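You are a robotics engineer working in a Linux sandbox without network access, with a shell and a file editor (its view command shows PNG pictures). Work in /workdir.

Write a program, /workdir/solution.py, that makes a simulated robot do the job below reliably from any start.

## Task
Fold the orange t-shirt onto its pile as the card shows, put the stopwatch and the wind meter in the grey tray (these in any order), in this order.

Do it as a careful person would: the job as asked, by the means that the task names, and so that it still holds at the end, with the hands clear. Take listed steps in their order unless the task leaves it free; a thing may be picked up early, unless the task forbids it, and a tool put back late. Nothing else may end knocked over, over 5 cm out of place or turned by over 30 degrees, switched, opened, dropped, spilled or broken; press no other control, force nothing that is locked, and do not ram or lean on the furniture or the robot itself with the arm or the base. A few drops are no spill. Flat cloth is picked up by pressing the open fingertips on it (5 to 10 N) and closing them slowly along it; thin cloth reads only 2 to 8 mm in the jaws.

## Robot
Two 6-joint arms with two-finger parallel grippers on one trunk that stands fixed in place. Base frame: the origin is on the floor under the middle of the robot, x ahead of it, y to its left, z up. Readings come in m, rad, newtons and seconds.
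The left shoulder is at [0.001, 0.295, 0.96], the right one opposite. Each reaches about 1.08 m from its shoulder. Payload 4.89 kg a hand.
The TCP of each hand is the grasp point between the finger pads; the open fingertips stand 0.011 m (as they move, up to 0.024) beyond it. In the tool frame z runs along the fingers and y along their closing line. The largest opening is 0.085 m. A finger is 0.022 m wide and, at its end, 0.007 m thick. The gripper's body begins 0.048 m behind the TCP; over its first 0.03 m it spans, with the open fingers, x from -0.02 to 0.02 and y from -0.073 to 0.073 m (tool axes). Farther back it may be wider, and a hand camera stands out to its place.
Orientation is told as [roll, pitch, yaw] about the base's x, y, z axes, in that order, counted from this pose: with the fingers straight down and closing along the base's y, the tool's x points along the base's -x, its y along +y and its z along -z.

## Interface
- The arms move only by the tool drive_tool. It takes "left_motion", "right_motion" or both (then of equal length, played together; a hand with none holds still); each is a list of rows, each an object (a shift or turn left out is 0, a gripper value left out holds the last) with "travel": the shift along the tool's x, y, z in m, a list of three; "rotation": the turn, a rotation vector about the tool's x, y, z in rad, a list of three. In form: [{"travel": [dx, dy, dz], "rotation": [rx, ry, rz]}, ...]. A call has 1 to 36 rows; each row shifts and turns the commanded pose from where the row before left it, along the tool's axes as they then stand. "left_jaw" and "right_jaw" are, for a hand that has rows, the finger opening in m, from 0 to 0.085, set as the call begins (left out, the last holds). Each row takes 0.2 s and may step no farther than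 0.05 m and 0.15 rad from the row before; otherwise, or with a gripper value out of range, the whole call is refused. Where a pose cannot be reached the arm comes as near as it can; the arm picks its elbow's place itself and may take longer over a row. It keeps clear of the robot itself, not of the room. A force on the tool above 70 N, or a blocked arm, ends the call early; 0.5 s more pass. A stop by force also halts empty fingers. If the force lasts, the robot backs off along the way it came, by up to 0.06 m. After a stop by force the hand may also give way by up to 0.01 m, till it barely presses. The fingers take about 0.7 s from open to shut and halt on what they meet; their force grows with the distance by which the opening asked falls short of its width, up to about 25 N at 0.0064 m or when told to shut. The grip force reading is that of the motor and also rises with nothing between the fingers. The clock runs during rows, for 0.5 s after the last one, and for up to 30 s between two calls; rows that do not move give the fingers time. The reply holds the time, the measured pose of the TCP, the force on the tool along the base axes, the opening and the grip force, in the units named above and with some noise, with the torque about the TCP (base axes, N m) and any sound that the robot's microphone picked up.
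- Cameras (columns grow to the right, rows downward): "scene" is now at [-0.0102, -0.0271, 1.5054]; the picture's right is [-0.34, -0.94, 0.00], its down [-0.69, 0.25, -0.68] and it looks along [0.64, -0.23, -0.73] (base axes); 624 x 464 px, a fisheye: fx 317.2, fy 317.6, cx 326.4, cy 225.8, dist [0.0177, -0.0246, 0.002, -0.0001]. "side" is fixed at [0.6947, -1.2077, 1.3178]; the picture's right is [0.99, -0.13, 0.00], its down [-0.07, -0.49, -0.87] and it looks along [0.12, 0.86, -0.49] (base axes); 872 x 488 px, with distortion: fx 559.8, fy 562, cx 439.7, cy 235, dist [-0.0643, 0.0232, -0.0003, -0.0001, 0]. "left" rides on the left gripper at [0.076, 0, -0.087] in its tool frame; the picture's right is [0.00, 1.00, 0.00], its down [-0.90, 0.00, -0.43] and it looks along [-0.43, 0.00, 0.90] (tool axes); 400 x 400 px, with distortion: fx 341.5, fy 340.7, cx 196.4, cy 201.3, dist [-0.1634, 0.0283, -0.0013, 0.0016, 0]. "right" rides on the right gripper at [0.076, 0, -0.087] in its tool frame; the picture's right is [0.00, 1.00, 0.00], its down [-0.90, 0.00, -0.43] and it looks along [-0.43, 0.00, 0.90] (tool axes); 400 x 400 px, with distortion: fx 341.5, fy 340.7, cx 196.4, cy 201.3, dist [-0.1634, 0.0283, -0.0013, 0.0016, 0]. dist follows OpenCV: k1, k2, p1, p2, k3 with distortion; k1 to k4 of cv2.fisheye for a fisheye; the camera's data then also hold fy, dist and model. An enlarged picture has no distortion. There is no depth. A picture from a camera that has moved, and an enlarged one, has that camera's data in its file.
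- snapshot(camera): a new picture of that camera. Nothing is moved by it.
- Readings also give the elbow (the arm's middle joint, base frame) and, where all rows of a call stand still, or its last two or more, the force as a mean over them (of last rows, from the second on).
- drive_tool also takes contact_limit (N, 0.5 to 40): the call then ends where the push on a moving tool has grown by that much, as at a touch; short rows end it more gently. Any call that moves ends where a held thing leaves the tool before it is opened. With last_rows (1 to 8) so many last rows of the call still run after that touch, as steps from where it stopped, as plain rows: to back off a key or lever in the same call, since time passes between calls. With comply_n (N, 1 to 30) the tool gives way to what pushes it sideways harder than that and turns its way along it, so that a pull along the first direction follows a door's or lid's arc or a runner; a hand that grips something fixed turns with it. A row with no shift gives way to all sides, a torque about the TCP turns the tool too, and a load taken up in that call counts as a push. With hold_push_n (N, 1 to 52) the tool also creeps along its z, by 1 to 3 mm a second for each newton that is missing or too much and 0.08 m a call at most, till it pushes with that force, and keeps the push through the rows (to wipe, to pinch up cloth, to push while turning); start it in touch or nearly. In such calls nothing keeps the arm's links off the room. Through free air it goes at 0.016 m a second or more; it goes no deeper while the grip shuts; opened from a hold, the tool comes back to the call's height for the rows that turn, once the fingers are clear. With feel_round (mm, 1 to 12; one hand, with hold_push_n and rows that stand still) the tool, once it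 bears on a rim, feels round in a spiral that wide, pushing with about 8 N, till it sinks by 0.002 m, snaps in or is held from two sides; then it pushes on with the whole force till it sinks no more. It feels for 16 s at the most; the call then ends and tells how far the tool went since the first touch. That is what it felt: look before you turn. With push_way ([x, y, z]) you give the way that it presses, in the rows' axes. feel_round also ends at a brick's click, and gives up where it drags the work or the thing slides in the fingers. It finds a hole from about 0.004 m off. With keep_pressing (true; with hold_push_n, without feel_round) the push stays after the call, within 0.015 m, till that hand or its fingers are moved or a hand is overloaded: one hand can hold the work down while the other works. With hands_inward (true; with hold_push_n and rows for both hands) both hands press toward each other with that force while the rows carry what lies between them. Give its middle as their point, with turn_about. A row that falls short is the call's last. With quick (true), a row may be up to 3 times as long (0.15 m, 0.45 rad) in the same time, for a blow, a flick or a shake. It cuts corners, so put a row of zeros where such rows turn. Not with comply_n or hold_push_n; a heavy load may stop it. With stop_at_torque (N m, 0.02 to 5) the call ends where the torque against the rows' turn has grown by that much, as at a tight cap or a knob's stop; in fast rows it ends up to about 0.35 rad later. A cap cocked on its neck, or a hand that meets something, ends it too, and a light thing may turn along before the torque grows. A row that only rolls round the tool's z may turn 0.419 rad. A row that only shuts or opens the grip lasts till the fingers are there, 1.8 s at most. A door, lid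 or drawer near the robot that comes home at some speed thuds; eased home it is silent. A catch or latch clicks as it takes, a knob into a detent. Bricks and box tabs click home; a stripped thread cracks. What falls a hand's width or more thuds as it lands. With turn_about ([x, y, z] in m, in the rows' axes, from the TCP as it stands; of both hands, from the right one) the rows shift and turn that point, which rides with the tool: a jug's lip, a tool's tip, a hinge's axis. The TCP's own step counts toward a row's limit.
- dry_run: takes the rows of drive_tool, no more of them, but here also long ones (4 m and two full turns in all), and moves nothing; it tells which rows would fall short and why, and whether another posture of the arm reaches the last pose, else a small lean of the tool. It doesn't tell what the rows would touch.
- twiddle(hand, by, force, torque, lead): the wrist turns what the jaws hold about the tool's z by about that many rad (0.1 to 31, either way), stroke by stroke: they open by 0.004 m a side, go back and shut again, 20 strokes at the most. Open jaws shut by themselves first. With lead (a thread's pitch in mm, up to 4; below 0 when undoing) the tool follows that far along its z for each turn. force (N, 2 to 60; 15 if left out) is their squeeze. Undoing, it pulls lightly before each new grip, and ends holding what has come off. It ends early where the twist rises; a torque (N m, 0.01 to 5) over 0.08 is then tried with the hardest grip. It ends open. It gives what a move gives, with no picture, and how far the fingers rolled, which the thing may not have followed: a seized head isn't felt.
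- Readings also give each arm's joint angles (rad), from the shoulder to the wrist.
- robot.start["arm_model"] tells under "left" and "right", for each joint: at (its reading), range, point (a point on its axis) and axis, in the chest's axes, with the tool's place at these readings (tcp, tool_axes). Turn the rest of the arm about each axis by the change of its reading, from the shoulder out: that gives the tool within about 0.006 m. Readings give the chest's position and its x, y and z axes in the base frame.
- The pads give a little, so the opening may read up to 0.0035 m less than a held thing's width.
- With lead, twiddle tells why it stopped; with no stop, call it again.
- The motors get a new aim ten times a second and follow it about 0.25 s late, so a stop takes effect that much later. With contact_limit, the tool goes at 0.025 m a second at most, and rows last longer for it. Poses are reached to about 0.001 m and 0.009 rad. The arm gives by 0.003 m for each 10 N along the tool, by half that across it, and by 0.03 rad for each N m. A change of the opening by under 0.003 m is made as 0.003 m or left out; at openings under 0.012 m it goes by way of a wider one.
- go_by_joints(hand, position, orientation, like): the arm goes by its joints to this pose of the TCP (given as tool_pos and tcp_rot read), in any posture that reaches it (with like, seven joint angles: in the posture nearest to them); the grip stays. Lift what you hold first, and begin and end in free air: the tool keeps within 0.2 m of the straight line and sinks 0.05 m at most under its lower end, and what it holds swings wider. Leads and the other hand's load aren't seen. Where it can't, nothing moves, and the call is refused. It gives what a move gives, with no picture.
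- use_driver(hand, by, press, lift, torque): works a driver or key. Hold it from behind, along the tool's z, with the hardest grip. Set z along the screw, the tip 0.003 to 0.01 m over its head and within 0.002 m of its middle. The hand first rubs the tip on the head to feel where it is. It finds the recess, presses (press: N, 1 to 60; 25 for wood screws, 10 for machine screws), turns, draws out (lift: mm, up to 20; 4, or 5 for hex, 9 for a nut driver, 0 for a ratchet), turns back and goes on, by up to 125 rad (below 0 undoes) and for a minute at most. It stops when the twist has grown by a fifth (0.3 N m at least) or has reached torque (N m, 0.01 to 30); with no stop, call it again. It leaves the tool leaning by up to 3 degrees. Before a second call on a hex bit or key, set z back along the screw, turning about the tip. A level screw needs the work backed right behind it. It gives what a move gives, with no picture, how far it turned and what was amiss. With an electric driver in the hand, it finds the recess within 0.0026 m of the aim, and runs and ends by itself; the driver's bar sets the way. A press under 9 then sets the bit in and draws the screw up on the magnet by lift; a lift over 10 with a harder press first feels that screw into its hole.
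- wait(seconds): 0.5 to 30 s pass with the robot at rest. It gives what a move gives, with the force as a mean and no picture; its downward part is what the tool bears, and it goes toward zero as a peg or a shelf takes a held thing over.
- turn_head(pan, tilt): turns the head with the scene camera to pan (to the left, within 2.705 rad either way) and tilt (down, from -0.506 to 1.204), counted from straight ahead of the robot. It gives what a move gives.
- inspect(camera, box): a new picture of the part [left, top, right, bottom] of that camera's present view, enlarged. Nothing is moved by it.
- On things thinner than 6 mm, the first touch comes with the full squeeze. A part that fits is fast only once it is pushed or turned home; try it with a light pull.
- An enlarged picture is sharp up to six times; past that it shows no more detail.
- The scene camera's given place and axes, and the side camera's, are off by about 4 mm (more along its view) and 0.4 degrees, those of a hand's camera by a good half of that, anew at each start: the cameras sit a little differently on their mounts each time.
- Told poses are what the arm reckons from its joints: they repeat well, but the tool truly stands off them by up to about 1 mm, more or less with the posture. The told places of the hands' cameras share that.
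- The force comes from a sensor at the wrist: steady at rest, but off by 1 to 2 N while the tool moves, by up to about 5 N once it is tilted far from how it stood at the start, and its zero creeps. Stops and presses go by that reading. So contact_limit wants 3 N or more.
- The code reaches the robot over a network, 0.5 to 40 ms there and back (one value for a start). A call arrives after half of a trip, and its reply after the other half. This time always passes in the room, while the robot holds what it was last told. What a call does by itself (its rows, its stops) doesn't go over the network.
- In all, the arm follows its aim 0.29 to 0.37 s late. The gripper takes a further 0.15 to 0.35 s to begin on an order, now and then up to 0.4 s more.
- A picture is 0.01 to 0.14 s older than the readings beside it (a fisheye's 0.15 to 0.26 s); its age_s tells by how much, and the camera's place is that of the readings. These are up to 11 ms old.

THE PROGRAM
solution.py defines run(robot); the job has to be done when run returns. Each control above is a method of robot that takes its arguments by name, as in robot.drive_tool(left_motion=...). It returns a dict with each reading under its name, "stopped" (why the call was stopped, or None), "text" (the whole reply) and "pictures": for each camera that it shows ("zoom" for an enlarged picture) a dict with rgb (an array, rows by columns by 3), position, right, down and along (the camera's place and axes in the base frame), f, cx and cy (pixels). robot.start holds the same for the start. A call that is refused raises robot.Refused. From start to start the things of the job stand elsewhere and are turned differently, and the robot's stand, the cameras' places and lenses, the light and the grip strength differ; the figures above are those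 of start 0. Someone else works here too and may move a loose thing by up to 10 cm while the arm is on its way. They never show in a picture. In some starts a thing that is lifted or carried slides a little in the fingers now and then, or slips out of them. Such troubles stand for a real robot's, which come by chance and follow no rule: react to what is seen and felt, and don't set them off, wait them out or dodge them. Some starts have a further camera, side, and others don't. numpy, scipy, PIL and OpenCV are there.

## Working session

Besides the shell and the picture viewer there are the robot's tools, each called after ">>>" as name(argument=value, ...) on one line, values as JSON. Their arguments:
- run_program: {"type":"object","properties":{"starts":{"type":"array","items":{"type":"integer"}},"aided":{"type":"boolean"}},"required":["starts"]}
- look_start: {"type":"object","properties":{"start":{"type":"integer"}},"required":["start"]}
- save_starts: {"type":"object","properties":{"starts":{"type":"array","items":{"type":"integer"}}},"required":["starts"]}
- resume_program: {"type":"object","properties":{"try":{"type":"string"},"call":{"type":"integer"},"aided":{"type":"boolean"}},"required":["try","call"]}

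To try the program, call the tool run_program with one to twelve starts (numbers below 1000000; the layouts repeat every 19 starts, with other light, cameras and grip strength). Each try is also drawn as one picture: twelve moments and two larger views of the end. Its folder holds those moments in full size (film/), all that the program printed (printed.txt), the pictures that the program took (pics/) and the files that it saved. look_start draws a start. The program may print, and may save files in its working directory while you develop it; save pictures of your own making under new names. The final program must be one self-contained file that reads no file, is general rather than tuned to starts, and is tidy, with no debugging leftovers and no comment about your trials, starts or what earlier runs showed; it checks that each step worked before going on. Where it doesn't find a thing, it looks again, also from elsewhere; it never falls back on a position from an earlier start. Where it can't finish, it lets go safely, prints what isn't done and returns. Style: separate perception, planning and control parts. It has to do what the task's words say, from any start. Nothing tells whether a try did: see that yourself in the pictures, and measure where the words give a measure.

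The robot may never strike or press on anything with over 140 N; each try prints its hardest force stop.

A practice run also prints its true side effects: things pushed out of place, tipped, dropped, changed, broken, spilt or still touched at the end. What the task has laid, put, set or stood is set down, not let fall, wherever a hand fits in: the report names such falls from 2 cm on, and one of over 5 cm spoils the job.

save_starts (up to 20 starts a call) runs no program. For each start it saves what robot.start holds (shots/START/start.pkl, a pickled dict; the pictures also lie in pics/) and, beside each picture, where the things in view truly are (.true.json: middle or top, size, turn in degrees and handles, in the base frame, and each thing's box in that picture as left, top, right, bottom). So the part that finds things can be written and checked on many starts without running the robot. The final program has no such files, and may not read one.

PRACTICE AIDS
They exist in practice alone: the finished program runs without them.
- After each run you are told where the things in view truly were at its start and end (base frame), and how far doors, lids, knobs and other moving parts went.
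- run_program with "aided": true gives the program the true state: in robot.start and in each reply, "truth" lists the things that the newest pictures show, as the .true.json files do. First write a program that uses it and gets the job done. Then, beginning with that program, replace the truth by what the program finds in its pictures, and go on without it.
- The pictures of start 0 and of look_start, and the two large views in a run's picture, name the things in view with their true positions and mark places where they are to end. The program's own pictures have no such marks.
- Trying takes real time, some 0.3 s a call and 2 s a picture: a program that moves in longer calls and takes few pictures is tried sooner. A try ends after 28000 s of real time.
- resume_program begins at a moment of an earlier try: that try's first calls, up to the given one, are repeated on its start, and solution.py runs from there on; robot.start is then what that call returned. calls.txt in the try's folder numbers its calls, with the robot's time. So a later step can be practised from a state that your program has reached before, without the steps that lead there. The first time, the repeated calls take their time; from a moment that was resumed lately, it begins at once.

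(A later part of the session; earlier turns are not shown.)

```bash
cd /workdir; cat src/a_geom.py src/b_see.py
```

```text
import itertools

import cv2
import numpy as np
from scipy.optimize import least_squares
from scipy.spatial.transform import Rotation

HANDS = ("left", "right")
UP = np.array([0.0, 0.0, 1.0])
TOOL_DOWN = np.diag([-1.0, 1.0, -1.0])
TIP = 0.024                      # shut fingertips beyond the TCP
FINGER_WIDTH = 0.022
FINGER_THICKNESS = 0.007
WIDE_OPEN = 0.085
CAMERA_PLACE = np.array([0.076, 0.0, -0.087])


class Trouble(Exception):
    """A step did not work and trying again did not help."""


# --------------------------------------------------------------------------
# Geometry and the arms' model
# --------------------------------------------------------------------------

def other(hand):
    return HANDS[hand == "left"]


def dot(a, b):
    return (a * b).sum(-1)


def unit(a):
    a = np.asarray(a, float)
    return a / np.linalg.norm(a, axis=-1, keepdims=True)


def flat(a):
    return np.asarray(a, float) * [1, 1, 0]


def left_of(a):
    return np.cross(UP, a)


def heading(a):
    return np.arctan2(a[..., 1], a[..., 0])


def direction(angle):
    angle = np.asarray(angle, float)
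    return np.stack([np.cos(angle), np.sin(angle), 0 * angle], -1)


def wrap(angle):
    return (angle + np.pi) % (2 * np.pi) - np.pi


class Frame:
    """A level frame on the table: a point and a direction ahead."""

    def __init__(self, origin, angle):
        self.origin, self.angle = np.array(origin, float), float(angle)
        self.ahead = direction(self.angle)
        self.left = left_of(self.ahead)

    def at(self, ahead, left=0.0, up=0.0):
        return self.origin + ahead * self.ahead + left * self.left + up * UP

    def local(self, points):
        offset = np.asarray(points) - self.origin
        return np.stack([offset @ self.ahead, offset @ self.left], -1)

    def moved(self, ahead=0.0, left=0.0, turn=0.0):
        return Frame(self.at(ahead, left), self.angle + turn)


def grip_frame(line, lean=0.0, pitch=0.0, flip=1):
    """Tool axes for fingers that close across the level `line`.

    `pitch` tips the fingers along the line, `lean` to its left; `flip` turns
    the hand by half a turn about them.
    """
    lean = np.asarray(lean, float)[..., None]
    pitch = np.asarray(pitch, float)[..., None]
    side = left_of(line)
    y = (side * np.cos(lean) + UP * np.sin(lean)) * flip
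    z = (side * np.sin(lean) - UP * np.cos(lean)) * np.cos(pitch) + line * np.sin(pitch)
    y = np.broadcast_to(y, z.shape)
    return np.stack([np.cross(y, z), y, z], -1)


def tip_length(opening):
    """How far the fingertips stand beyond the TCP at this opening."""
    return 0.0245 - 0.0135 * (opening / WIDE_OPEN) ** 2.2


def tip_pose(tip, axes, opening=0.0):
    """The pose that puts the point between the fingertips at `tip`."""
    return tip - tip_length(opening) * axes[:, 2], axes


def tip_sag(axes, opening):
    """How far the lowest fingertip corner lies under the point between the tips."""
    return abs(axes[2, 0]) * FINGER_WIDTH / 2 + abs(axes[2, 1]) * (opening / 2 + FINGER_THICKNESS)


class Arm:
    """Closed-form model of one arm (elbow up), with its links as capsules."""

    RADII = np.array([0.06, 0.062, 0.045, 0.045, 0.045, 0.045, 0.028, 0.022, 0.014])

    def __init__(self, model, chest):
        points, axes = np.array(model["point"]), np.array(model["axis"])
        normal = axes[1]
        self.base = points[0] + chest
        self.sign = -np.sign(axes[0][2])
        self.upper = np.linalg.norm(np.cross(points[3] - points[1], normal))
        self.fore = np.linalg.norm(np.cross(points[4] - points[3], normal))
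        self.wrist_offset = (points[5] - points[0]) @ normal
        self.upper_offset = (points[1] - points[0]) @ normal
        self.wrist = abs((points[6] - points[5]) @ axes[5])
        self.tool = abs((np.array(model["tcp"]) - points[5]) @ axes[6])
        self.roll_limit = min(np.abs(model["range"][6]).min(), np.pi) - 0.12

    def solve(self, p, axes):
        """Spare reach outward and inward, the two last joint angles and the links at the given poses."""
        p = np.broadcast_to(p, axes.shape[:-1])
        x, y, z = axes[..., 0], axes[..., 1], axes[..., 2]
        centre = p - self.tool * z
        out = centre - self.base
        radius = np.hypot(out[..., 0], out[..., 1])
        ahead = direction(heading(out) - np.arcsin(np.clip(self.wrist_offset / radius, -1, 1)))
        side = left_of(ahead)
        link = unit(np.cross(z, side))
        wrist2 = centre - self.wrist * link
        wrist1 = wrist2 - self.wrist_offset * side
        far, high = dot(wrist1 - self.base, ahead), (wrist1 - self.base)[..., 2]
        span = np.hypot(far, high)
        bend = np.arccos(np.clip((span**2 - self.upper**2 - self.fore**2) / (2 * self.upper * self.fore), -1, 1))
        rise = np.arctan2(far, high) - np.arctan2(self.fore * np.sin(bend), self.upper + self.fore * np.cos(bend))
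        elbow = self.base + self.upper * (np.sin(rise)[..., None] * ahead + np.cos(rise)[..., None] * UP)
        shift = self.upper_offset * side
        links = [(self.base + shift, elbow + shift), (elbow + 1.1 * shift, elbow), (elbow, wrist1),
                 (wrist1 - 0.02 * np.sign(self.wrist_offset) * side, wrist2), (wrist2 - 0.02 * link, centre),
                 (centre - 0.02 * z, p - 0.125 * z), (p - 0.075 * z - 0.035 * y, p - 0.075 * z + 0.035 * y),
                 (p - 0.11 * z, p - 0.095 * z + 0.078 * x), (p - 0.07 * z, p)]
        return {"reach": self.upper + self.fore - span,
                "room": span - 0.18,
                "swing": np.arcsin(np.clip(dot(z, side), -1, 1)),
                "roll": np.arctan2(-dot(y, link), -dot(x, link)),
                "links": np.stack([np.stack(ends, -2) for ends in links], -3)}


def gap(state_a, state_b):
    """The least distance between the two arms."""
    a, b = state_a["links"], state_b["links"]
    along = np.linspace(0, 1, 7)[:, None]
    points = (a[..., :1, :] + (a[..., 1:, :] - a[..., :1, :]) * along)[..., :, None, :, :]
    start = b[..., None, :, :1, :]
    axis = b[..., None, :, 1:, :] - start
    foot = np.clip(dot(points - start, axis) / dot(axis, axis), 0, 1)[..., None]
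    distance = np.linalg.norm(points - start - foot * axis, axis=-1).min(-1)
    return (distance - Arm.RADII[:, None] - Arm.RADII).min((-1, -2))


def lowest(state):
    """The height of the arm's lowest part, the fingers apart."""
    return (state["links"][..., :-1, :, 2].min(-1) - Arm.RADII[:-1]).min(-1)


# --------------------------------------------------------------------------
# Perception
# --------------------------------------------------------------------------

def project(picture, points):
    """The pixels at which a picture shows points of the base frame."""
    offset = points - np.asarray(picture["position"])
    depth = np.maximum(offset @ np.asarray(picture["along"]), 1e-3)
    x, y = offset @ np.asarray(picture["right"]) / depth, offset @ np.asarray(picture["down"]) / depth
    k = picture.get("dist")
    if k is not None and picture.get("model") == "fisheye":
        radius = np.hypot(x, y) + 1e-9
        angle = np.arctan(radius)
        scale = angle * np.polyval([*k[3::-1], 1], angle**2) / radius
        x, y = x * scale, y * scale
    elif k is not None:
        square = np.minimum(x * x + y * y, 1.5)
        scale = 1 + k[0] * square + k[1] * square**2 + k[4] * square**3
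        x, y = (x * scale + 2 * k[2] * x * y + k[3] * (square + 2 * x * x),
                y * scale + k[2] * (square + 2 * y * y) + 2 * k[3] * x * y)
    return picture["f"] * x + picture["cx"], picture.get("fy", picture["f"]) * y + picture["cy"]


class TopView:
    """A picture redrawn as a map of the level plane through `centre`."""

    def __init__(self, picture, centre, half, cell=0.0015):
        steps = np.arange(-half, half, cell)
        x, y = np.meshgrid(centre[0] - steps, centre[1] - steps, indexing="ij")
        self.points, self.cell = np.stack([x, y, np.full_like(x, centre[2])], -1), cell
        column, row = (a.astype("f4") for a in project(picture, self.points))
        self.rgb = cv2.remap(np.ascontiguousarray(picture["rgb"]), column, row, cv2.INTER_LINEAR)

    def outline(self, mask):
        contours = cv2.findContours(mask.astype("u1"), cv2.RETR_EXTERNAL, cv2.CHAIN_APPROX_NONE)[0]
        pixels = max(contours, key=len)[:, 0]
        return self.points[pixels[:, 1], pixels[:, 0]]


def is_orange(rgb):
    red, green, blue = np.moveaxis(rgb.astype(float), -1, 0)
    return (red - blue > 0.22 * (red + green + blue)) & (red > 60) & (green < 0.75 * red)


def cloth_outline(picture, centre, half):
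    """The outline of the orange cloth that lies about `centre`."""
    view = TopView(picture, centre, half)
    mask = cv2.morphologyEx(is_orange(view.rgb).astype("u1"), cv2.MORPH_OPEN, np.ones((3, 3)))
    count, labels, stats, middles = cv2.connectedComponentsWithStats(mask)
    if count < 2:
        raise Trouble("the shirt is not where it was left")
    distance = np.linalg.norm(middles[1:] - len(mask) / 2, axis=1) * view.cell
    return view.outline(labels == 1 + np.argmax(stats[1:, cv2.CC_STAT_AREA] * np.exp(-distance / 0.1)))


def fit_line(frame, points):
    """The frame turned and shifted sideways so that it runs along most of the points."""
    local = frame.local(points)
    if len(local) < 10:
        raise Trouble("an edge of the shirt is not in sight")
    keep = np.ones(len(local), bool)
    for _ in range(4):
        slope, offset = np.polyfit(*local[keep].T, 1)
        miss = np.abs(local[:, 1] - slope * local[:, 0] - offset)
        keep = miss <= max(np.percentile(miss, 70), 0.002)
    return frame.moved(0, offset, np.arctan(slope))


def fit_box(outline, angle):
    """A frame at the middle of a folded shape's near end, with its length and width."""
    def misfit(trial):
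        local = Frame(outline[0], trial).local(outline)
        edges = np.percentile(local, [4, 96], axis=0)
        return np.minimum(np.abs(local[:, None] - edges).min((1, 2)), 0.012).mean()

    frame = Frame(outline[0], min(angle + np.radians(np.arange(-25, 25, 0.25)), key=misfit))
    local = frame.local(outline)
    low, high = np.percentile(local, [4, 96], axis=0)
    x, y = (local - (low + high) / 2).T
    sides, ends = np.abs(x) < 0.4 * (high - low)[0], np.abs(y) < 0.4 * (high - low)[1]
    right, left = np.median(local[sides & (y < 0), 1]), np.median(local[sides & (y > 0), 1])
    near, far = np.median(local[ends & (x < 0), 0]), np.percentile(local[ends & (x > 0), 0], 92)
    return frame.moved(near, (left + right) / 2), far - near, left - right


def open_side(outline, guess, side):
    """For a shirt with one side folded in: its folded edge, and the open side's hem and cuff.

    Gives a frame at the hem's end of the folded edge, the side seam's distance
    from that edge at the hem, and the cuff's two ends.
    """
    x, y = (guess.local(outline) * [1, side]).T
    edge = fit_line(guess, outline[(x > 0.04) & (x < 0.4) & (y < -0.04)])
    x, y = (edge.local(outline) * [1, side]).T
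    edge = edge.moved(np.median(x[(x < 0.08) & (y > 0.17) & (y < 0.25)]))
    x, y = (edge.local(outline) * [1, side]).T
    seam = np.median(y[(x > 0.02) & (x < 0.06) & (y > 0.15)])
    tip = np.argmax(y + 0.2 * x)
    corner = np.argmax(np.where((y > y[tip] - 0.075) & (x > 0.2), 0.75 * y - x, -np.inf))
    return edge, seam, outline[corner], outline[tip]
```

```bash
cd /workdir; cat src/c_plan.py src/d_ctrl.py
```

```text
# --------------------------------------------------------------------------
# Planning
# --------------------------------------------------------------------------

ARM_GAP = 0.035
PINCH_PITCH = 0.44               # the most that a pinching hand may be tipped
FOLD_WIDTH = 0.205


class Track:
    """The way of one hand's fingertips, with the tilts wanted and how much each matters."""

    def __init__(self, tips, line, lean=0.0, pitch=0.0, firm_lean=0.5, firm_pitch=0.3):
        self.tips = np.array(tips, float)
        count = len(self.tips)
        self.line = np.broadcast_to(line, (count, 3)).copy()
        self.want = np.array([np.broadcast_to(v, count) for v in (lean, pitch)], float)
        self.firm = np.array([np.broadcast_to(v, count) for v in (firm_lean, firm_pitch)], float)


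class Plan:
    """Poses for each hand at each key of a motion."""

    def __init__(self, tracks, axes, cost, slack):
        self.tips = {h: tracks[h].tips for h in tracks}
        self.axes, self.cost, self.slack = axes, cost, slack
        self.first = None

    def poses(self, start, stop=None):
        return {h: [tip_pose(*key) for key in zip(self.tips[h][start:stop], self.axes[h][start:stop])]
                for h in self.tips}


def fit_tilts(arms, tracks, flips, floor, pinches, steps):
    """Tilt the hands as little as will keep them in reach, off the table and apart.

    The first `pinches` keys are pinches. With two of them, the hands are
    taken to come one after the other, so they may overlap at key 0.
    """
    hands = list(tracks)
    want = np.array([tracks[h].want for h in hands])
    firm = np.array([tracks[h].firm for h in hands])

    def evaluate(x):
        tilts = x.reshape(x.shape[:-1] + want.shape)
        axes, states, slack = {}, {}, []
        for i, h in enumerate(hands):
            lean, pitch = tilts[..., i, 0, :], tilts[..., i, 1, :]
            axes[h] = grip_frame(tracks[h].line, lean, pitch, flips[h])
            state = states[h] = arms[h].solve(tracks[h].tips - TIP * axes[h][..., 2], axes[h])
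            slack += [state["reach"] - 0.012, state["room"], lowest(state) - floor,
                      0.1 * (arms[h].roll_limit - np.abs(np.unwrap(state["roll"]))),
                      0.1 * (1.25 - np.abs(state["swing"])),
                      0.1 * (PINCH_PITCH - np.abs(pitch[..., :pinches]))]
        if len(hands) == 2:
            slack.append((gap(*states.values()) - ARM_GAP)[..., max(pinches - 1, 0):])
        return tilts - want, axes, np.concatenate(slack, -1)

    def residuals(x):
        off, _, slack = evaluate(x)
        shape = x.shape[:-1] + (-1,)
        return np.concatenate([300 * np.minimum(slack, 0), (firm * off).reshape(shape),
                               1.5 * np.diff(off).reshape(shape)], -1)

    def jacobian(x):
        values = residuals(np.vstack([x, x + 1e-4 * np.eye(len(x))]))
        return (values[1:] - values[0]).T / 1e-4

    x = want.ravel()
    if steps:
        x = least_squares(residuals, x, jacobian, max_nfev=steps, ftol=2e-3).x
    _, axes, slack = evaluate(x)
    plan = Plan(tracks, axes, 0.5 * (residuals(x) ** 2).sum(), slack.min())
    plan.tilts, plan.flips = x.reshape(want.shape), flips
    return plan


def best_plan(arms, choices, floor):
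    """The cheapest plan among several sets of tracks, each hand turned either way round.

    A choice is (tracks, first). With two hands, key 0 is the pinch of the hand
    `first` and key 1 that of the other, for which the first may lean aside.
    """
    trials = []
    for tracks, first in choices:
        usable = []
        for h, track in tracks.items():
            alone = [fit_tilts(arms, {h: track}, {h: flip}, floor, len(tracks), 8) for flip in (1, -1)]
            least = min(plan.cost for plan in alone)
            usable.append([plan.flips[h] for plan in alone if plan.cost < 2 * least + 1])
        for flips in itertools.product(*usable):
            flips = dict(zip(tracks, flips))
            trials.append((fit_tilts(arms, tracks, flips, floor, len(tracks), 6).cost, tracks, flips, first))
    trials.sort(key=lambda trial: trial[0])
    plans = []
    for _, tracks, flips, first in trials[:3]:
        plans.append(fit_tilts(arms, tracks, flips, floor, len(tracks), 40))
        plans[-1].first = first
        if plans[-1].cost < 0.3:
            break
    return min(plans, key=lambda plan: plan.cost)


def after_pinch(tracks, first):
    """Prefix the tracks with the key at which the hand `first` pinches alone."""
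    out = {}
    for h, track in tracks.items():
        keys = np.r_[0, np.arange(len(track.tips))]
        out[h] = Track(track.tips[keys], track.line[keys], *track.want[:, keys], *track.firm[:, keys])
        out[h].want[0, :2] = 0
        out[h].firm[0, :2] = 20, (0.6 if h == first else 20)
    return out, first


def reach_along(arm, start, way, limit):
    """How far from `start` along the level `way` the hand stays within `limit` of its shoulder."""
    offset = flat(start - arm.base)
    return np.sqrt(max(limit**2 - (offset @ left_of(way)) ** 2, 0)) - offset @ way


def lift_and_lay(hands, start, goal, span, way, lift, lay):
    """Tracks for two hands that hold a fold line: lift it, carry it and lay it down.

    `start` and `goal` stand midway between the hands and point to the second
    one. `lift` has rows of (share of the carry, height); `lay` has rows of
    (place, height, lean, firmness), the place counted toward the goal's side `way`.
    """
    progress, rise = np.array(lift, float).T
    place, height, lean, firm = np.array(lay, float).T
    laid = goal.origin + np.outer(way * place, goal.left) + np.outer(height, UP)
    lifted = start.origin + np.outer(progress, flat(laid[0] - start.origin)) + np.outer(rise, UP)
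    lines = direction(start.angle + np.r_[progress, np.ones(len(lay))] * wrap(goal.angle - start.angle))
    lean, firm = np.r_[0 * rise, -way * lean], np.r_[0.3 + 0 * rise, firm]
    return {h: Track(np.vstack([lifted, laid]) + sign * span / 2 * lines, lines, lean, 0, firm, 0.25)
            for h, sign in zip(hands, (-1, 1))}


def sides_in_tracks(arms, shirt, strip, side, hem_hand, beyond=0.0, extra=0.0):
    """Lift the shirt by one side's fold line and lay it down in a Z, both sides folded to its back.

    `shirt` and `strip` are frames at the hem's middle, before and after; `side`
    is 1 for the shirt's left fold line as seen from the hem, -1 for its right.
    """
    top_hand = other(hem_hand)
    low = 0.022
    high = min(0.452, reach_along(arms[top_hand], shirt.at(0, side * FOLD_WIDTH / 2), shirt.ahead, 1.012))
    start, goal = (frame.moved((low + high) / 2, side * FOLD_WIDTH / 2) for frame in (shirt, strip))
    lift = [(0, 0), (0, 0.06), (0.03, 0.15), (0.2, 0.26), (0.45, 0.35), (0.7, 0.39)]
    turn = -FOLD_WIDTH - beyond
    lay = [(0.0, 0.395, 0, 0.4), (-0.035, 0.365, 0, 0.4), (-0.13, 0.28, 0, 0.4), (turn, 0.21, 0, 0.4),
           (turn, 0.185, 0, 0.4), (-0.15, 0.135, 0.15, 0.4), (-0.09, 0.075, 0.3, 0.4),
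           (-0.045 + extra, 0.034, 0.45, 0.4), (-0.015 + extra, 0.014, 0.5, 0.4),
           (0.02 + extra, 0.016, 0.5, 0.4), (0.025 + extra, 0.11, 0.3, 0.2)]
    return lift_and_lay((hem_hand, top_hand), start, goal, high - low, side, lift, lay)


def halve_tracks(strip, fold, hands, way, back, ahead, height, inset=0.03):
    """Lift the strip's cross fold a little and draw it over one half, which rolls under.

    `hands` are those for the strip's right and left edge. The fold goes `back`,
    then to `ahead` of where it lay: toward the hem (`way` 1) or the collar (-1).
    """
    start = strip.moved(fold, 0, np.pi / 2)
    lift = [(0, 0), (0.1, 0.04), (0.45, 0.75 * height)]
    lay = [(-back, height, 0, 0.3), (0.5 * (ahead - 0.13 - back), height, 0.2, 0.3), (ahead - 0.13, height - 0.01, 0.4, 0.3),
           (ahead - 0.06, 0.065, 0.6, 0.5), (ahead - 0.015, 0.02, 0.7, 0.7),
           (ahead + 0.025, 0.024, 0.7, 0.7), (ahead + 0.03, 0.11, 0.5, 0.2)]
    return lift_and_lay(hands, start, start, FOLD_WIDTH - 2 * inset, way, lift, lay)


def carry_tracks(arm, packet, face_up, pile, pile_top, bite, lean, past=0.0):
    """Lift the packet by its fold and lay it face up on the pile.

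    Both frames stand at the middle of the folded edge and point to the collar.
    """
    lift = [packet.at(x, 0, z) for x, z in ((bite, 0.012), (bite + 0.03, 0.08), (0.11, 0.18), (0.19, 0.28))]
    hang = 0.235 - bite
    travel = min(hang - 0.015, reach_along(arm, pile.at(bite), pile.ahead, 1.088))
    high = pile.at(bite + travel, 0, pile_top + hang + 0.04)
    via = pile.at(0.05, 0, pile_top + hang + 0.05)
    share = np.array([0.2, 0.4, 0.6, 0.8])[:, None]
    carry = (1 - share) ** 2 * lift[-1] + 2 * share * (1 - share) * via + share**2 * high + 0.02 * UP
    lay = [high] + [pile.at(bite + travel * x - past * (1 - x), 0, pile_top + 0.016 + (hang - 0.016) * x) for x in
                    (0.97, 0.75, 0.52, 0.3, 0.12, 0)]
    off = [pile.at(-0.03, 0, pile_top + 0.022), pile.at(-0.05, 0, pile_top + 0.11)]
    if face_up:
        leans = np.r_[lean, 0.9, 0.6, 0.5, 0.5, 0.6, 0.7, 0.8, [1.0] * 8, 0.8]
    else:
        leans = np.r_[-lean, -0.7, -0.35, 0, 0.2, 0.4, 0.6, 0.8, [1.0] * 8, 0.8]
    firm = np.r_[20, 0.5, [0.3] * 6, [1.0] * 8, 0.2]
    turned = np.r_[[0] * 4, 0.27, 0.54, 0.8, [1] * 10]
    first = packet.angle + (-np.pi / 2 if face_up else np.pi / 2)
    turn = wrap(pile.angle - np.pi / 2 - first)
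    choices = []
    for angle in {turn, turn - 2 * np.pi * np.sign(turn)}:
        if abs(angle) < 4:
            lines = direction(first + angle * turned)
            track = Track(np.vstack([lift, carry, lay, off]), lines, leans, 0, firm, np.r_[3, [0.4] * 10, [2] * 5, 0.4])
            choices.append(track)
    return choices


def glide(arm, start, goal, level):
    """Poses from start to goal that keep above `level` and turn the wrist the way it can go."""
    def split(axes):
        axis = np.cross(-UP, axes[:, 2])
        swing = axis / max(np.linalg.norm(axis), 1e-9) * np.arccos(np.clip(-axes[2, 2], -1, 1))
        return swing, heading(-Rotation.from_rotvec(-swing).apply(axes[:, 0]))

    def polar(p):
        return np.array([np.linalg.norm(flat(p - arm.base)), heading(p - arm.base), max(p[2], level)])

    share = np.linspace(0, 1, 11)[:, None]
    before = goal[0] + goal[1][:, 2] * max(level - goal[0][2], 0) / min(goal[1][2, 2], -0.7)
    radius, angle, height = (polar(start[0]) + share * (polar(before) - polar(start[0]))).T
    (swing0, twist0), (swing1, twist1) = split(start[1]), split(goal[1])
    swings = Rotation.from_rotvec(swing0 + share * (swing1 - swing0))
    options = []
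    for extra in (0, -2 * np.pi, 2 * np.pi):
        twists = Rotation.from_rotvec((twist0 + share * (wrap(twist1 - twist0) + extra)) * UP)
        axes = (swings * twists).as_matrix() @ TOOL_DOWN
        points = flat(arm.base) + radius[:, None] * direction(angle) + np.outer(height, UP)
        state = arm.solve(points, axes)
        points -= 1.3 * np.maximum(0.008 - state["reach"], 0)[:, None] * direction(angle)
        options.append((np.abs(np.unwrap(state["roll"])).max(), points, axes))
    _, points, axes = min(options, key=lambda option: option[0])
    return list(zip(points, axes)) + [goal]


def free_ways(arms, now, goals, rests, level):
    """Ways to `goals` on which the arms keep apart: together, in turn, or by way of `rests`."""
    def schedule(stages):
        ways, at = {h: [] for h in HANDS}, dict(now)
        for stage in stages:
            moves = {h: glide(arms[h], at[h], pose, level) for h, pose in stage.items()}
            count = len(next(iter(moves.values())))
            for h in HANDS:
                ways[h] += moves.get(h, [at[h]] * count)
            at.update(stage)
        dense = subdivide(now, ways, 0.04, 0.2)
        states = [arms[h].solve(*map(np.array, zip(*dense[h]))) for h in HANDS]
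        moving = {h: ways[h] for h in HANDS if any(h in stage for stage in stages)}
        return gap(*states).min(), moving

    ends = {**rests, **goals}
    orders = [[goals]]
    if len(ends) == 2:
        orders += [[ends]] + [[{h: ends[h]}, {other(h): ends[other(h)]}] for h in HANDS]
        orders += [[{h: rests[h]}, {other(h): ends[other(h)]}, {h: ends[h]}] for h in rests]
    orders += [[{h: rests[h]}, {h: goals[h]}] for h in goals if h in rests]
    clear = min(ARM_GAP - 0.006, gap(*(arms[h].solve(*now[h]) for h in HANDS)) - 0.003)
    best = (0.018, None)
    for order in orders:
        least, ways = schedule(order)
        if least >= clear:
            return ways
        best = max(best, (least, ways), key=lambda option: option[0])
    return best[1]


def view_pose(arm, state, centre, height, along=None):
    """A pose from which the hand's camera sees `centre` from `height` above, clear of the fingers.

    With `along`, the picture's rows run that way.
    """
    out = heading(centre - arm.base)
    if along is None:
        yaws = out + np.radians(np.arange(-90, 91, 15))
    else:
        yaws = heading(along) + np.radians([-100, -90, -80, 80, 90, 100])
    yaw, lean, pitch = (a.ravel() for a in np.meshgrid(yaws, *[np.radians(np.arange(-45, 46, 5))] * 2))
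    axes = grip_frame(direction(yaw), lean, pitch)
    sight = axes @ unit([-0.28, 0, 0.96])
    points = centre + sight * height / sight[:, 2:] - axes @ CAMERA_PLACE
    solved = arm.solve(points, axes)
    cost = (np.arccos(-sight[:, 2]) + 0.04 * np.abs(solved["roll"] - state["roll"])
            + 50 * np.maximum(0.02 - np.minimum(solved["reach"], solved["room"]), 0)
            + 10 * np.maximum(np.abs(solved["roll"]) - arm.roll_limit, 0))
    best = np.argmin(cost)
    return points[best], axes[best]


# --------------------------------------------------------------------------
# Control
# --------------------------------------------------------------------------

STILL_ROW = {"travel": [0, 0, 0], "rotation": [0, 0, 0]}


def subdivide(start, keys, step, turn):
    """Equally long lists of poses, one for each hand, with small steps between them."""
    poses, now = {h: [] for h in keys}, dict(start)
    for targets in zip(*keys.values()):
        goal = dict(zip(keys, targets))
        spin = {h: Rotation.from_matrix(now[h][1].T @ goal[h][1]).as_rotvec() for h in keys}
        size = max(max(np.linalg.norm(goal[h][0] - now[h][0]) / step, np.linalg.norm(spin[h]) / turn) for h in keys)
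        count = max(1, int(np.ceil(size)))
        for h in keys:
            for share in np.arange(1, count + 1) / count:
                poses[h].append((now[h][0] + share * (goal[h][0] - now[h][0]),
                                 now[h][1] @ Rotation.from_rotvec(share * spin[h]).as_matrix()))
        now = goal
    return poses


class Hands:
    """Moves the two arms and keeps their latest readings."""

    def __init__(self, robot):
        self.robot = robot
        self.readings = robot.start
        chest = np.array(robot.start["chest position"])
        self.arms = {h: Arm(robot.start["arm_model"][h], chest) for h in HANDS}
        self.table = None

    def pose(self, hand):
        axes = Rotation.from_euler("xyz", self.readings[hand + "_tcp_rot"]).as_matrix() @ TOOL_DOWN
        return np.array(self.readings[hand + "_tool_pos"], float), axes

    def state(self, hand):
        return self.arms[hand].solve(*self.pose(hand))

    def opening(self, hand):
        return self.readings[hand + "_opening"]

    def tip(self, hand):
        p, axes = self.pose(hand)
        return p + tip_length(self.opening(hand)) * axes[:, 2]

    def drive(self, rows, jaws=None, **options):
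        """One call of drive_tool; tells whether it ran to its end."""
        options.update({h + "_motion": rows[h] for h in rows})
        options.update({h + "_jaw": float(opening) for h, opening in (jaws or {}).items()})
        self.readings = self.robot.drive_tool(**options)
        return not self.readings.get("stopped")

    def follow(self, keys, step=0.04, turn=0.13, jaws=None, rest=0, **options):
        """Pass through the poses `keys` of each hand; tells whether nothing stopped the way."""
        poses = subdivide({h: self.pose(h) for h in keys}, keys, step, turn)
        poses = {h: way + way[-1:] * rest for h, way in poses.items()}
        for begin in range(0, len(next(iter(poses.values()))), 36):
            rows = {}
            for h, way in poses.items():
                p, axes = way[begin - 1] if begin else self.pose(h)
                rows[h] = []
                for q, next_axes in way[begin:begin + 36]:
                    rows[h].append({"travel": (axes.T @ (q - p)).tolist(),
                                    "rotation": Rotation.from_matrix(axes.T @ next_axes).as_rotvec().tolist()})
                    p, axes = q, next_axes
            if not self.drive(rows, None if begin else jaws, **options):
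                return False
        return True

    def set_jaws(self, jaws, rows=1, **options):
        return self.drive({h: [STILL_ROW] * rows for h in jaws}, jaws, **options)

    def rest_pose(self, hand):
        arm = self.arms[hand]
        outward = direction(0.5 * np.sign(arm.base[1]))
        return arm.base + 0.42 * outward + 0.15 * UP, grip_frame(outward)

    def travel(self, goals, jaws=None, holding=()):
        """Bring hands to `goals` well above the table; an idle hand makes way if it must."""
        now = {h: self.pose(h) for h in HANDS}
        rests = {h: self.rest_pose(h) for h in HANDS if h not in holding}
        ways = (free_ways(self.arms, now, goals, rests, self.table + 0.13)
                or free_ways(self.arms, now, goals, rests, self.table + 0.06))
        if ways is None:
            raise Trouble("the arms are in each other's way")
        if not self.follow(ways, 0.049, 0.145, jaws):
            raise Trouble("an arm was stopped on its way: " + self.readings["stopped"])

    def look(self, hand, centre, height, along=None):
        """A picture from the hand's camera, taken from straight above `centre` if it can be."""
        self.travel({hand: view_pose(self.arms[hand], self.state(hand), centre, height, along)}, {hand: WIDE_OPEN})
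        return self.robot.snapshot(camera=hand)["pictures"][hand]

    def pinch(self, poses, opening, holding=(), layers=0.003):
        """Press the open fingertips on the cloth at the (tip, axes) given and close them along it."""
        def at(height):
            return {h: tip_pose(tip + (height + tip_sag(axes, opening)) * UP, axes, opening)
                    for h, (tip, axes) in poses.items()}

        self.travel(at(layers + 0.015), {h: opening for h in poses}, holding)
        self.follow({h: [pose] for h, pose in at(layers).items()})
        self.set_jaws({h: 0.0 for h in poses}, 2, hold_push_n=6)
        return {h: self.opening(h) for h in poses}

    def pinch_both(self, plan, opening, layers=0.003):
        """The two pinches that begin a plan: at once, or the first hand leaning aside for the second."""
        first, second = plan.first, other(plan.first)
        keys = {h: (plan.tips[h][0], plan.axes[h][int(h == second)]) for h in HANDS}
        aside = plan.axes[first][1]
        if gap(*(self.arms[h].solve(*tip_pose(*keys[h])) for h in HANDS)) > ARM_GAP - 0.004:
            return self.pinch(keys, opening, layers=layers)
        found = self.pinch({first: keys[first]}, opening, layers=layers)
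        self.follow({first: [tip_pose(plan.tips[first][1] + (layers + 0.005 + tip_sag(aside, 0)) * UP, aside)]})
        return {**found, **self.pinch({second: keys[second]}, opening, [first], layers)}
```

```bash
cd /workdir; cat src/z_dev.py exp/e8.py
```

```text
import builtins, time, re
_log=open('log.txt','w'); _t0=time.time(); _n=[0]
def log(*a): builtins.print(*a,file=_log,flush=True)
def _wrap():
    d=Hands.drive
    def drive(s,rows,jaws=None,**o):
        r=d(s,rows,jaws,**o); l=s.readings; import sys; f=sys._getframe(1); names=[]
        while f and len(names)<3:
            if f.f_code.co_name not in('follow','drive'): names.append(f.f_code.co_name)
            f=f.f_back
        log('<'.join(names[:2]),'t=%.1f r=%.0f'%(l['time_s'],time.time()-_t0),*['|%s %s F%s op %.4f g %.0f'%(h[0],np.round(l[h+'_tool_pos'],3).tolist(),l[h+'_force'],l[h+'_opening'],l[h+'_grasp_force']) for h in rows],[(k,str(v)[:130]) for k,v in l.items() if 'short' in k or 'sound' in k or (k=='stopped' and v)] or '')
        return r
    Hands.drive=drive
    global best_plan,cloth_outline
    bp=best_plan
    def best_plan(*a):
        t=time.process_time(); p=bp(*a); log('PLAN cost %.2f slack %.3f'%(p.cost,p.slack),p.flips,p.first,'cpu %.1f'%(time.process_time()-t)); return p
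    co=cloth_outline
    def cloth_outline(pic,c,half):
        o=co(pic,c,half); v=TopView(pic,c,half); px=np.round((c[:2]+half-o[:,:2])/v.cell)[:,::-1].astype(np.int32); _n[0]+=1
        cv2.imwrite('m_%d.png'%_n[0],cv2.polylines(v.rgb[...,::-1].copy(),[px],True,(255,0,0),1)); return o
_wrap()
def zoom(robot,P,w=0.6):
    p=robot.start['pictures'].get('side')
    if p is None: return
    u,v=project(p,np.array(P)); r=p['f']*w/((P-p['position'])@p['along'])/2; H,W=p['rgb'].shape[:2]
    if 20<u<W-20 and 20<v<H-20: robot.inspect(camera='side',box=[int(max(0,u-r)),int(max(0,v-r*0.6)),int(min(W,u+r)),int(min(H,v+r*0.6))])
V={0:(-1,0.145,'edge',0),1:(-1,0.17,'scoop',0),2:(-1,0.12,'edge',0.02),3:(-1,0.17,'scoop',0.02),5:(1,0.145,'edge',0.03),4:(1,0.145,'edge',0.02),17:(1,0.17,'scoop',0.02),13:(1,0.14,'scoop',0.02),11:(1,0.11,'scoop',0)}
def which(robot):
    key=np.array(robot.start['left_tool_pos']+robot.start['right_tool_pos'])
    return int(np.argmin(np.abs(np.array(KEYS)-key).sum(1)))
def shift_thing(b,h,t,to,yaw_to):
    c=np.array(t['centre']); yaw=np.radians(t['yaw']+90); head=heading(c-b.arms[h].base)
    if t['name']=='stopwatch': yaw=head
    yaw=head+(yaw-head+np.pi/2)%np.pi-np.pi/2
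    g=(np.array([c[0],c[1],0.758]),grip_frame(direction(yaw))); y2=grip_frame(direction(yaw+(yaw_to-yaw+np.pi/2)%np.pi-np.pi/2))
    b.travel({h:(g[0]+0.006*UP,g[1])},{h:0.08}); b.set_jaws({h:0.0},3); p=np.array([to[0],to[1],0.765])
    b.travel({h:(p,y2)}); b.set_jaws({h:0.08},2)
def widths(F,o,L):
    x,y=F.local(o).T; r=[]
    for e in np.linspace(0.03,L-0.06,5):
        m=abs(x-e)<0.008
        if m.any(): r.append((round(float(y[m].min()),3),round(float(y[m].max()),3)))
    return r
def main(robot):
    b=Hands(robot); b.table=0.74; k=which(robot); side,H,grip,past=V[k]; log(k,V[k]); arms=b.arms
    th={t['name']:t for t in robot.start['truth']}; t=th['orange t-shirt']; c=np.array(t['own_corners']); hem=(c[0]+c[1])/2; hem[2]=0.74
    S=Frame(hem,heading(np.array(t['neck'])-hem)); diag=abs(S.angle)>0.3
    phi,cu,cv,hh=(88,0.09,-0.29,'right') if diag else (0,0.0,0.08 if side<0 else 0.095,'left')
    G=S.moved(cu,cv,np.radians(phi)); th_=other(hh)
    ns=sorted(('stopwatch','wind meter'),key=lambda n:np.array(th[n]['centre'])@S.ahead)
    for n,o in zip(ns,ns[::-1]):
        u,v=S.local(th[n]['centre'])
        if diag and v>-0.37 and u<0.27:
            to=max([S.at(0.05,0.52),S.at(0.15,0.52)],key=lambda p:np.linalg.norm(flat(p-th[o]['centre'])))
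            shift_thing(b,'left',th[n],to,S.angle+np.pi/2); th[n]['centre']=to
    P=best_plan(arms,[after_pinch(sides_in_tracks(arms,S,G,side,hh,0.025,0.005),hh)],0.75)
    b.pinch_both(P,0.036); b.follow(P.poses(2,8),0.04,rest=2); c=G.at(0.25,0,0.005)
    b.follow(P.poses(8,12),0.03); b.follow(P.poses(12,16),0.025)
    b.set_jaws({h:0.018 for h in HANDS}); b.follow(P.poses(16))
    o=cloth_outline(b.look(th_,c,0.5,G.ahead),c,0.33); o[:,2]=0.74; zoom(robot,c,0.6)
    F,L,W=fit_box(o,G.angle); log('STRIP L %.3f W %.3f'%(L,W),G.local(F.origin).round(3),'turn %.1f'%np.degrees(F.angle-G.angle),widths(G,o,L))
    fold=0.245
    if diag: hands,way,back=HANDS,-1,0.25; ahead=0.245+np.sqrt(0.23**2-H*H)-0.01-back
    else:
        hands,way=HANDS[::-1],1; back=min(0.125,reach_along(arms['left'],F.at(fold,0.0725),F.ahead,1.08)); ahead=fold+S.local(F.origin)[0]+0.019+(0.042 if grip=='edge' else -0.005)
    log('WAVE back %.3f ahead %.3f'%(back,ahead))
    P=best_plan(arms,[after_pinch(halve_tracks(F,fold,hands,way,back,ahead,H),f) for f in ('right',)],0.755)
    K0=F.moved(fold-way*ahead,0,0 if way>0 else np.pi); c=K0.at(0.12,0,0.012)
    b.pinch_both(P,0.036,0.006)
    b.follow(P.poses(2,5),0.025); zoom(robot,F.at(fold+way*back,0,0.07),0.6); b.follow(P.poses(5,7),0.025); zoom(robot,c+0.05*UP,0.5); b.follow(P.poses(7,9),0.025)
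    b.set_jaws({h:0.024 for h in HANDS}); b.follow(P.poses(9),0.025)
    o=cloth_outline(b.look('left',c,0.36),c,0.22); o[:,2]=0.74; zoom(robot,c,0.4)
    K,L,W=fit_box(o,K0.angle); log('PACKET L %.3f W %.3f'%(L,W),K0.local(K.origin).round(3),'turn %.1f'%np.degrees(K.angle-K0.angle))
    h='left'; pile=S.moved(0.972-0.124-0.609,0.409)
    bite=(-0.019-S.local(K.origin)[0])-0.004 if grip=='edge' else 0.018; log('BITE %.3f'%bite)
    P=best_plan(arms,[({h:t},h) for t in carry_tracks(arms[h],K,way>0,pile,0.042,bite+0.005,1.35 if grip=='edge' else 0.85,past)],0.7 if grip=='edge' else 0.745); R=P.axes[h][0]
    if grip=='edge':
        op=0.06; b.travel({h:tip_pose(K.at(-0.04,0,0.0),R,op),'right':b.rest_pose('right')},{h:op}); b.follow({h:[tip_pose(K.at(bite-0.012,0,0.0),R,op)]},0.015)
        b.follow({h:[tip_pose(K.at(bite,0,0.008),R,0)]},jaws={h:0.0},rest=3)
    else:
        y=R[:,1]*np.sign(R[2,1]); op=0.05
        at=lambda o,x:(K.at(x,0,0.0015)-tip_length(o)*R[:,2]+(o/2+0.007)*y+abs(R[2,0])*0.011*UP,R)
        b.travel({h:at(op,-0.03),'right':b.rest_pose('right')},{h:op}); b.follow({h:[at(op,0.012)]},0.015)
        for o in(op*0.66,op*0.4): b.follow({h:[at(o,0.012)]},jaws={h:o},rest=1)
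        b.follow({h:[at(0.012,0.012)]},jaws={h:0.0},rest=1)
    b.follow(P.poses(1,9),0.025,0.1,rest=3); zoom(robot,pile.at(0.15,0,0.15),0.7)
    b.follow(P.poses(9,15),0.025)
    if past: b.follow({h:[tip_pose(pile.at(bite+0.005,0,0.042+0.016),P.axes[h][14])]},0.01)
    b.set_jaws({h:0.025}); b.follow(P.poses(15),0.03); zoom(robot,pile.at(0.12,0,0.05),0.4)
    c=pile.at(0.12,0,0.062); cloth_outline(b.look(h,c,0.36),c,0.2)
def run(robot):
    try: main(robot)
    except Exception:
        import traceback; log(traceback.format_exc())
```

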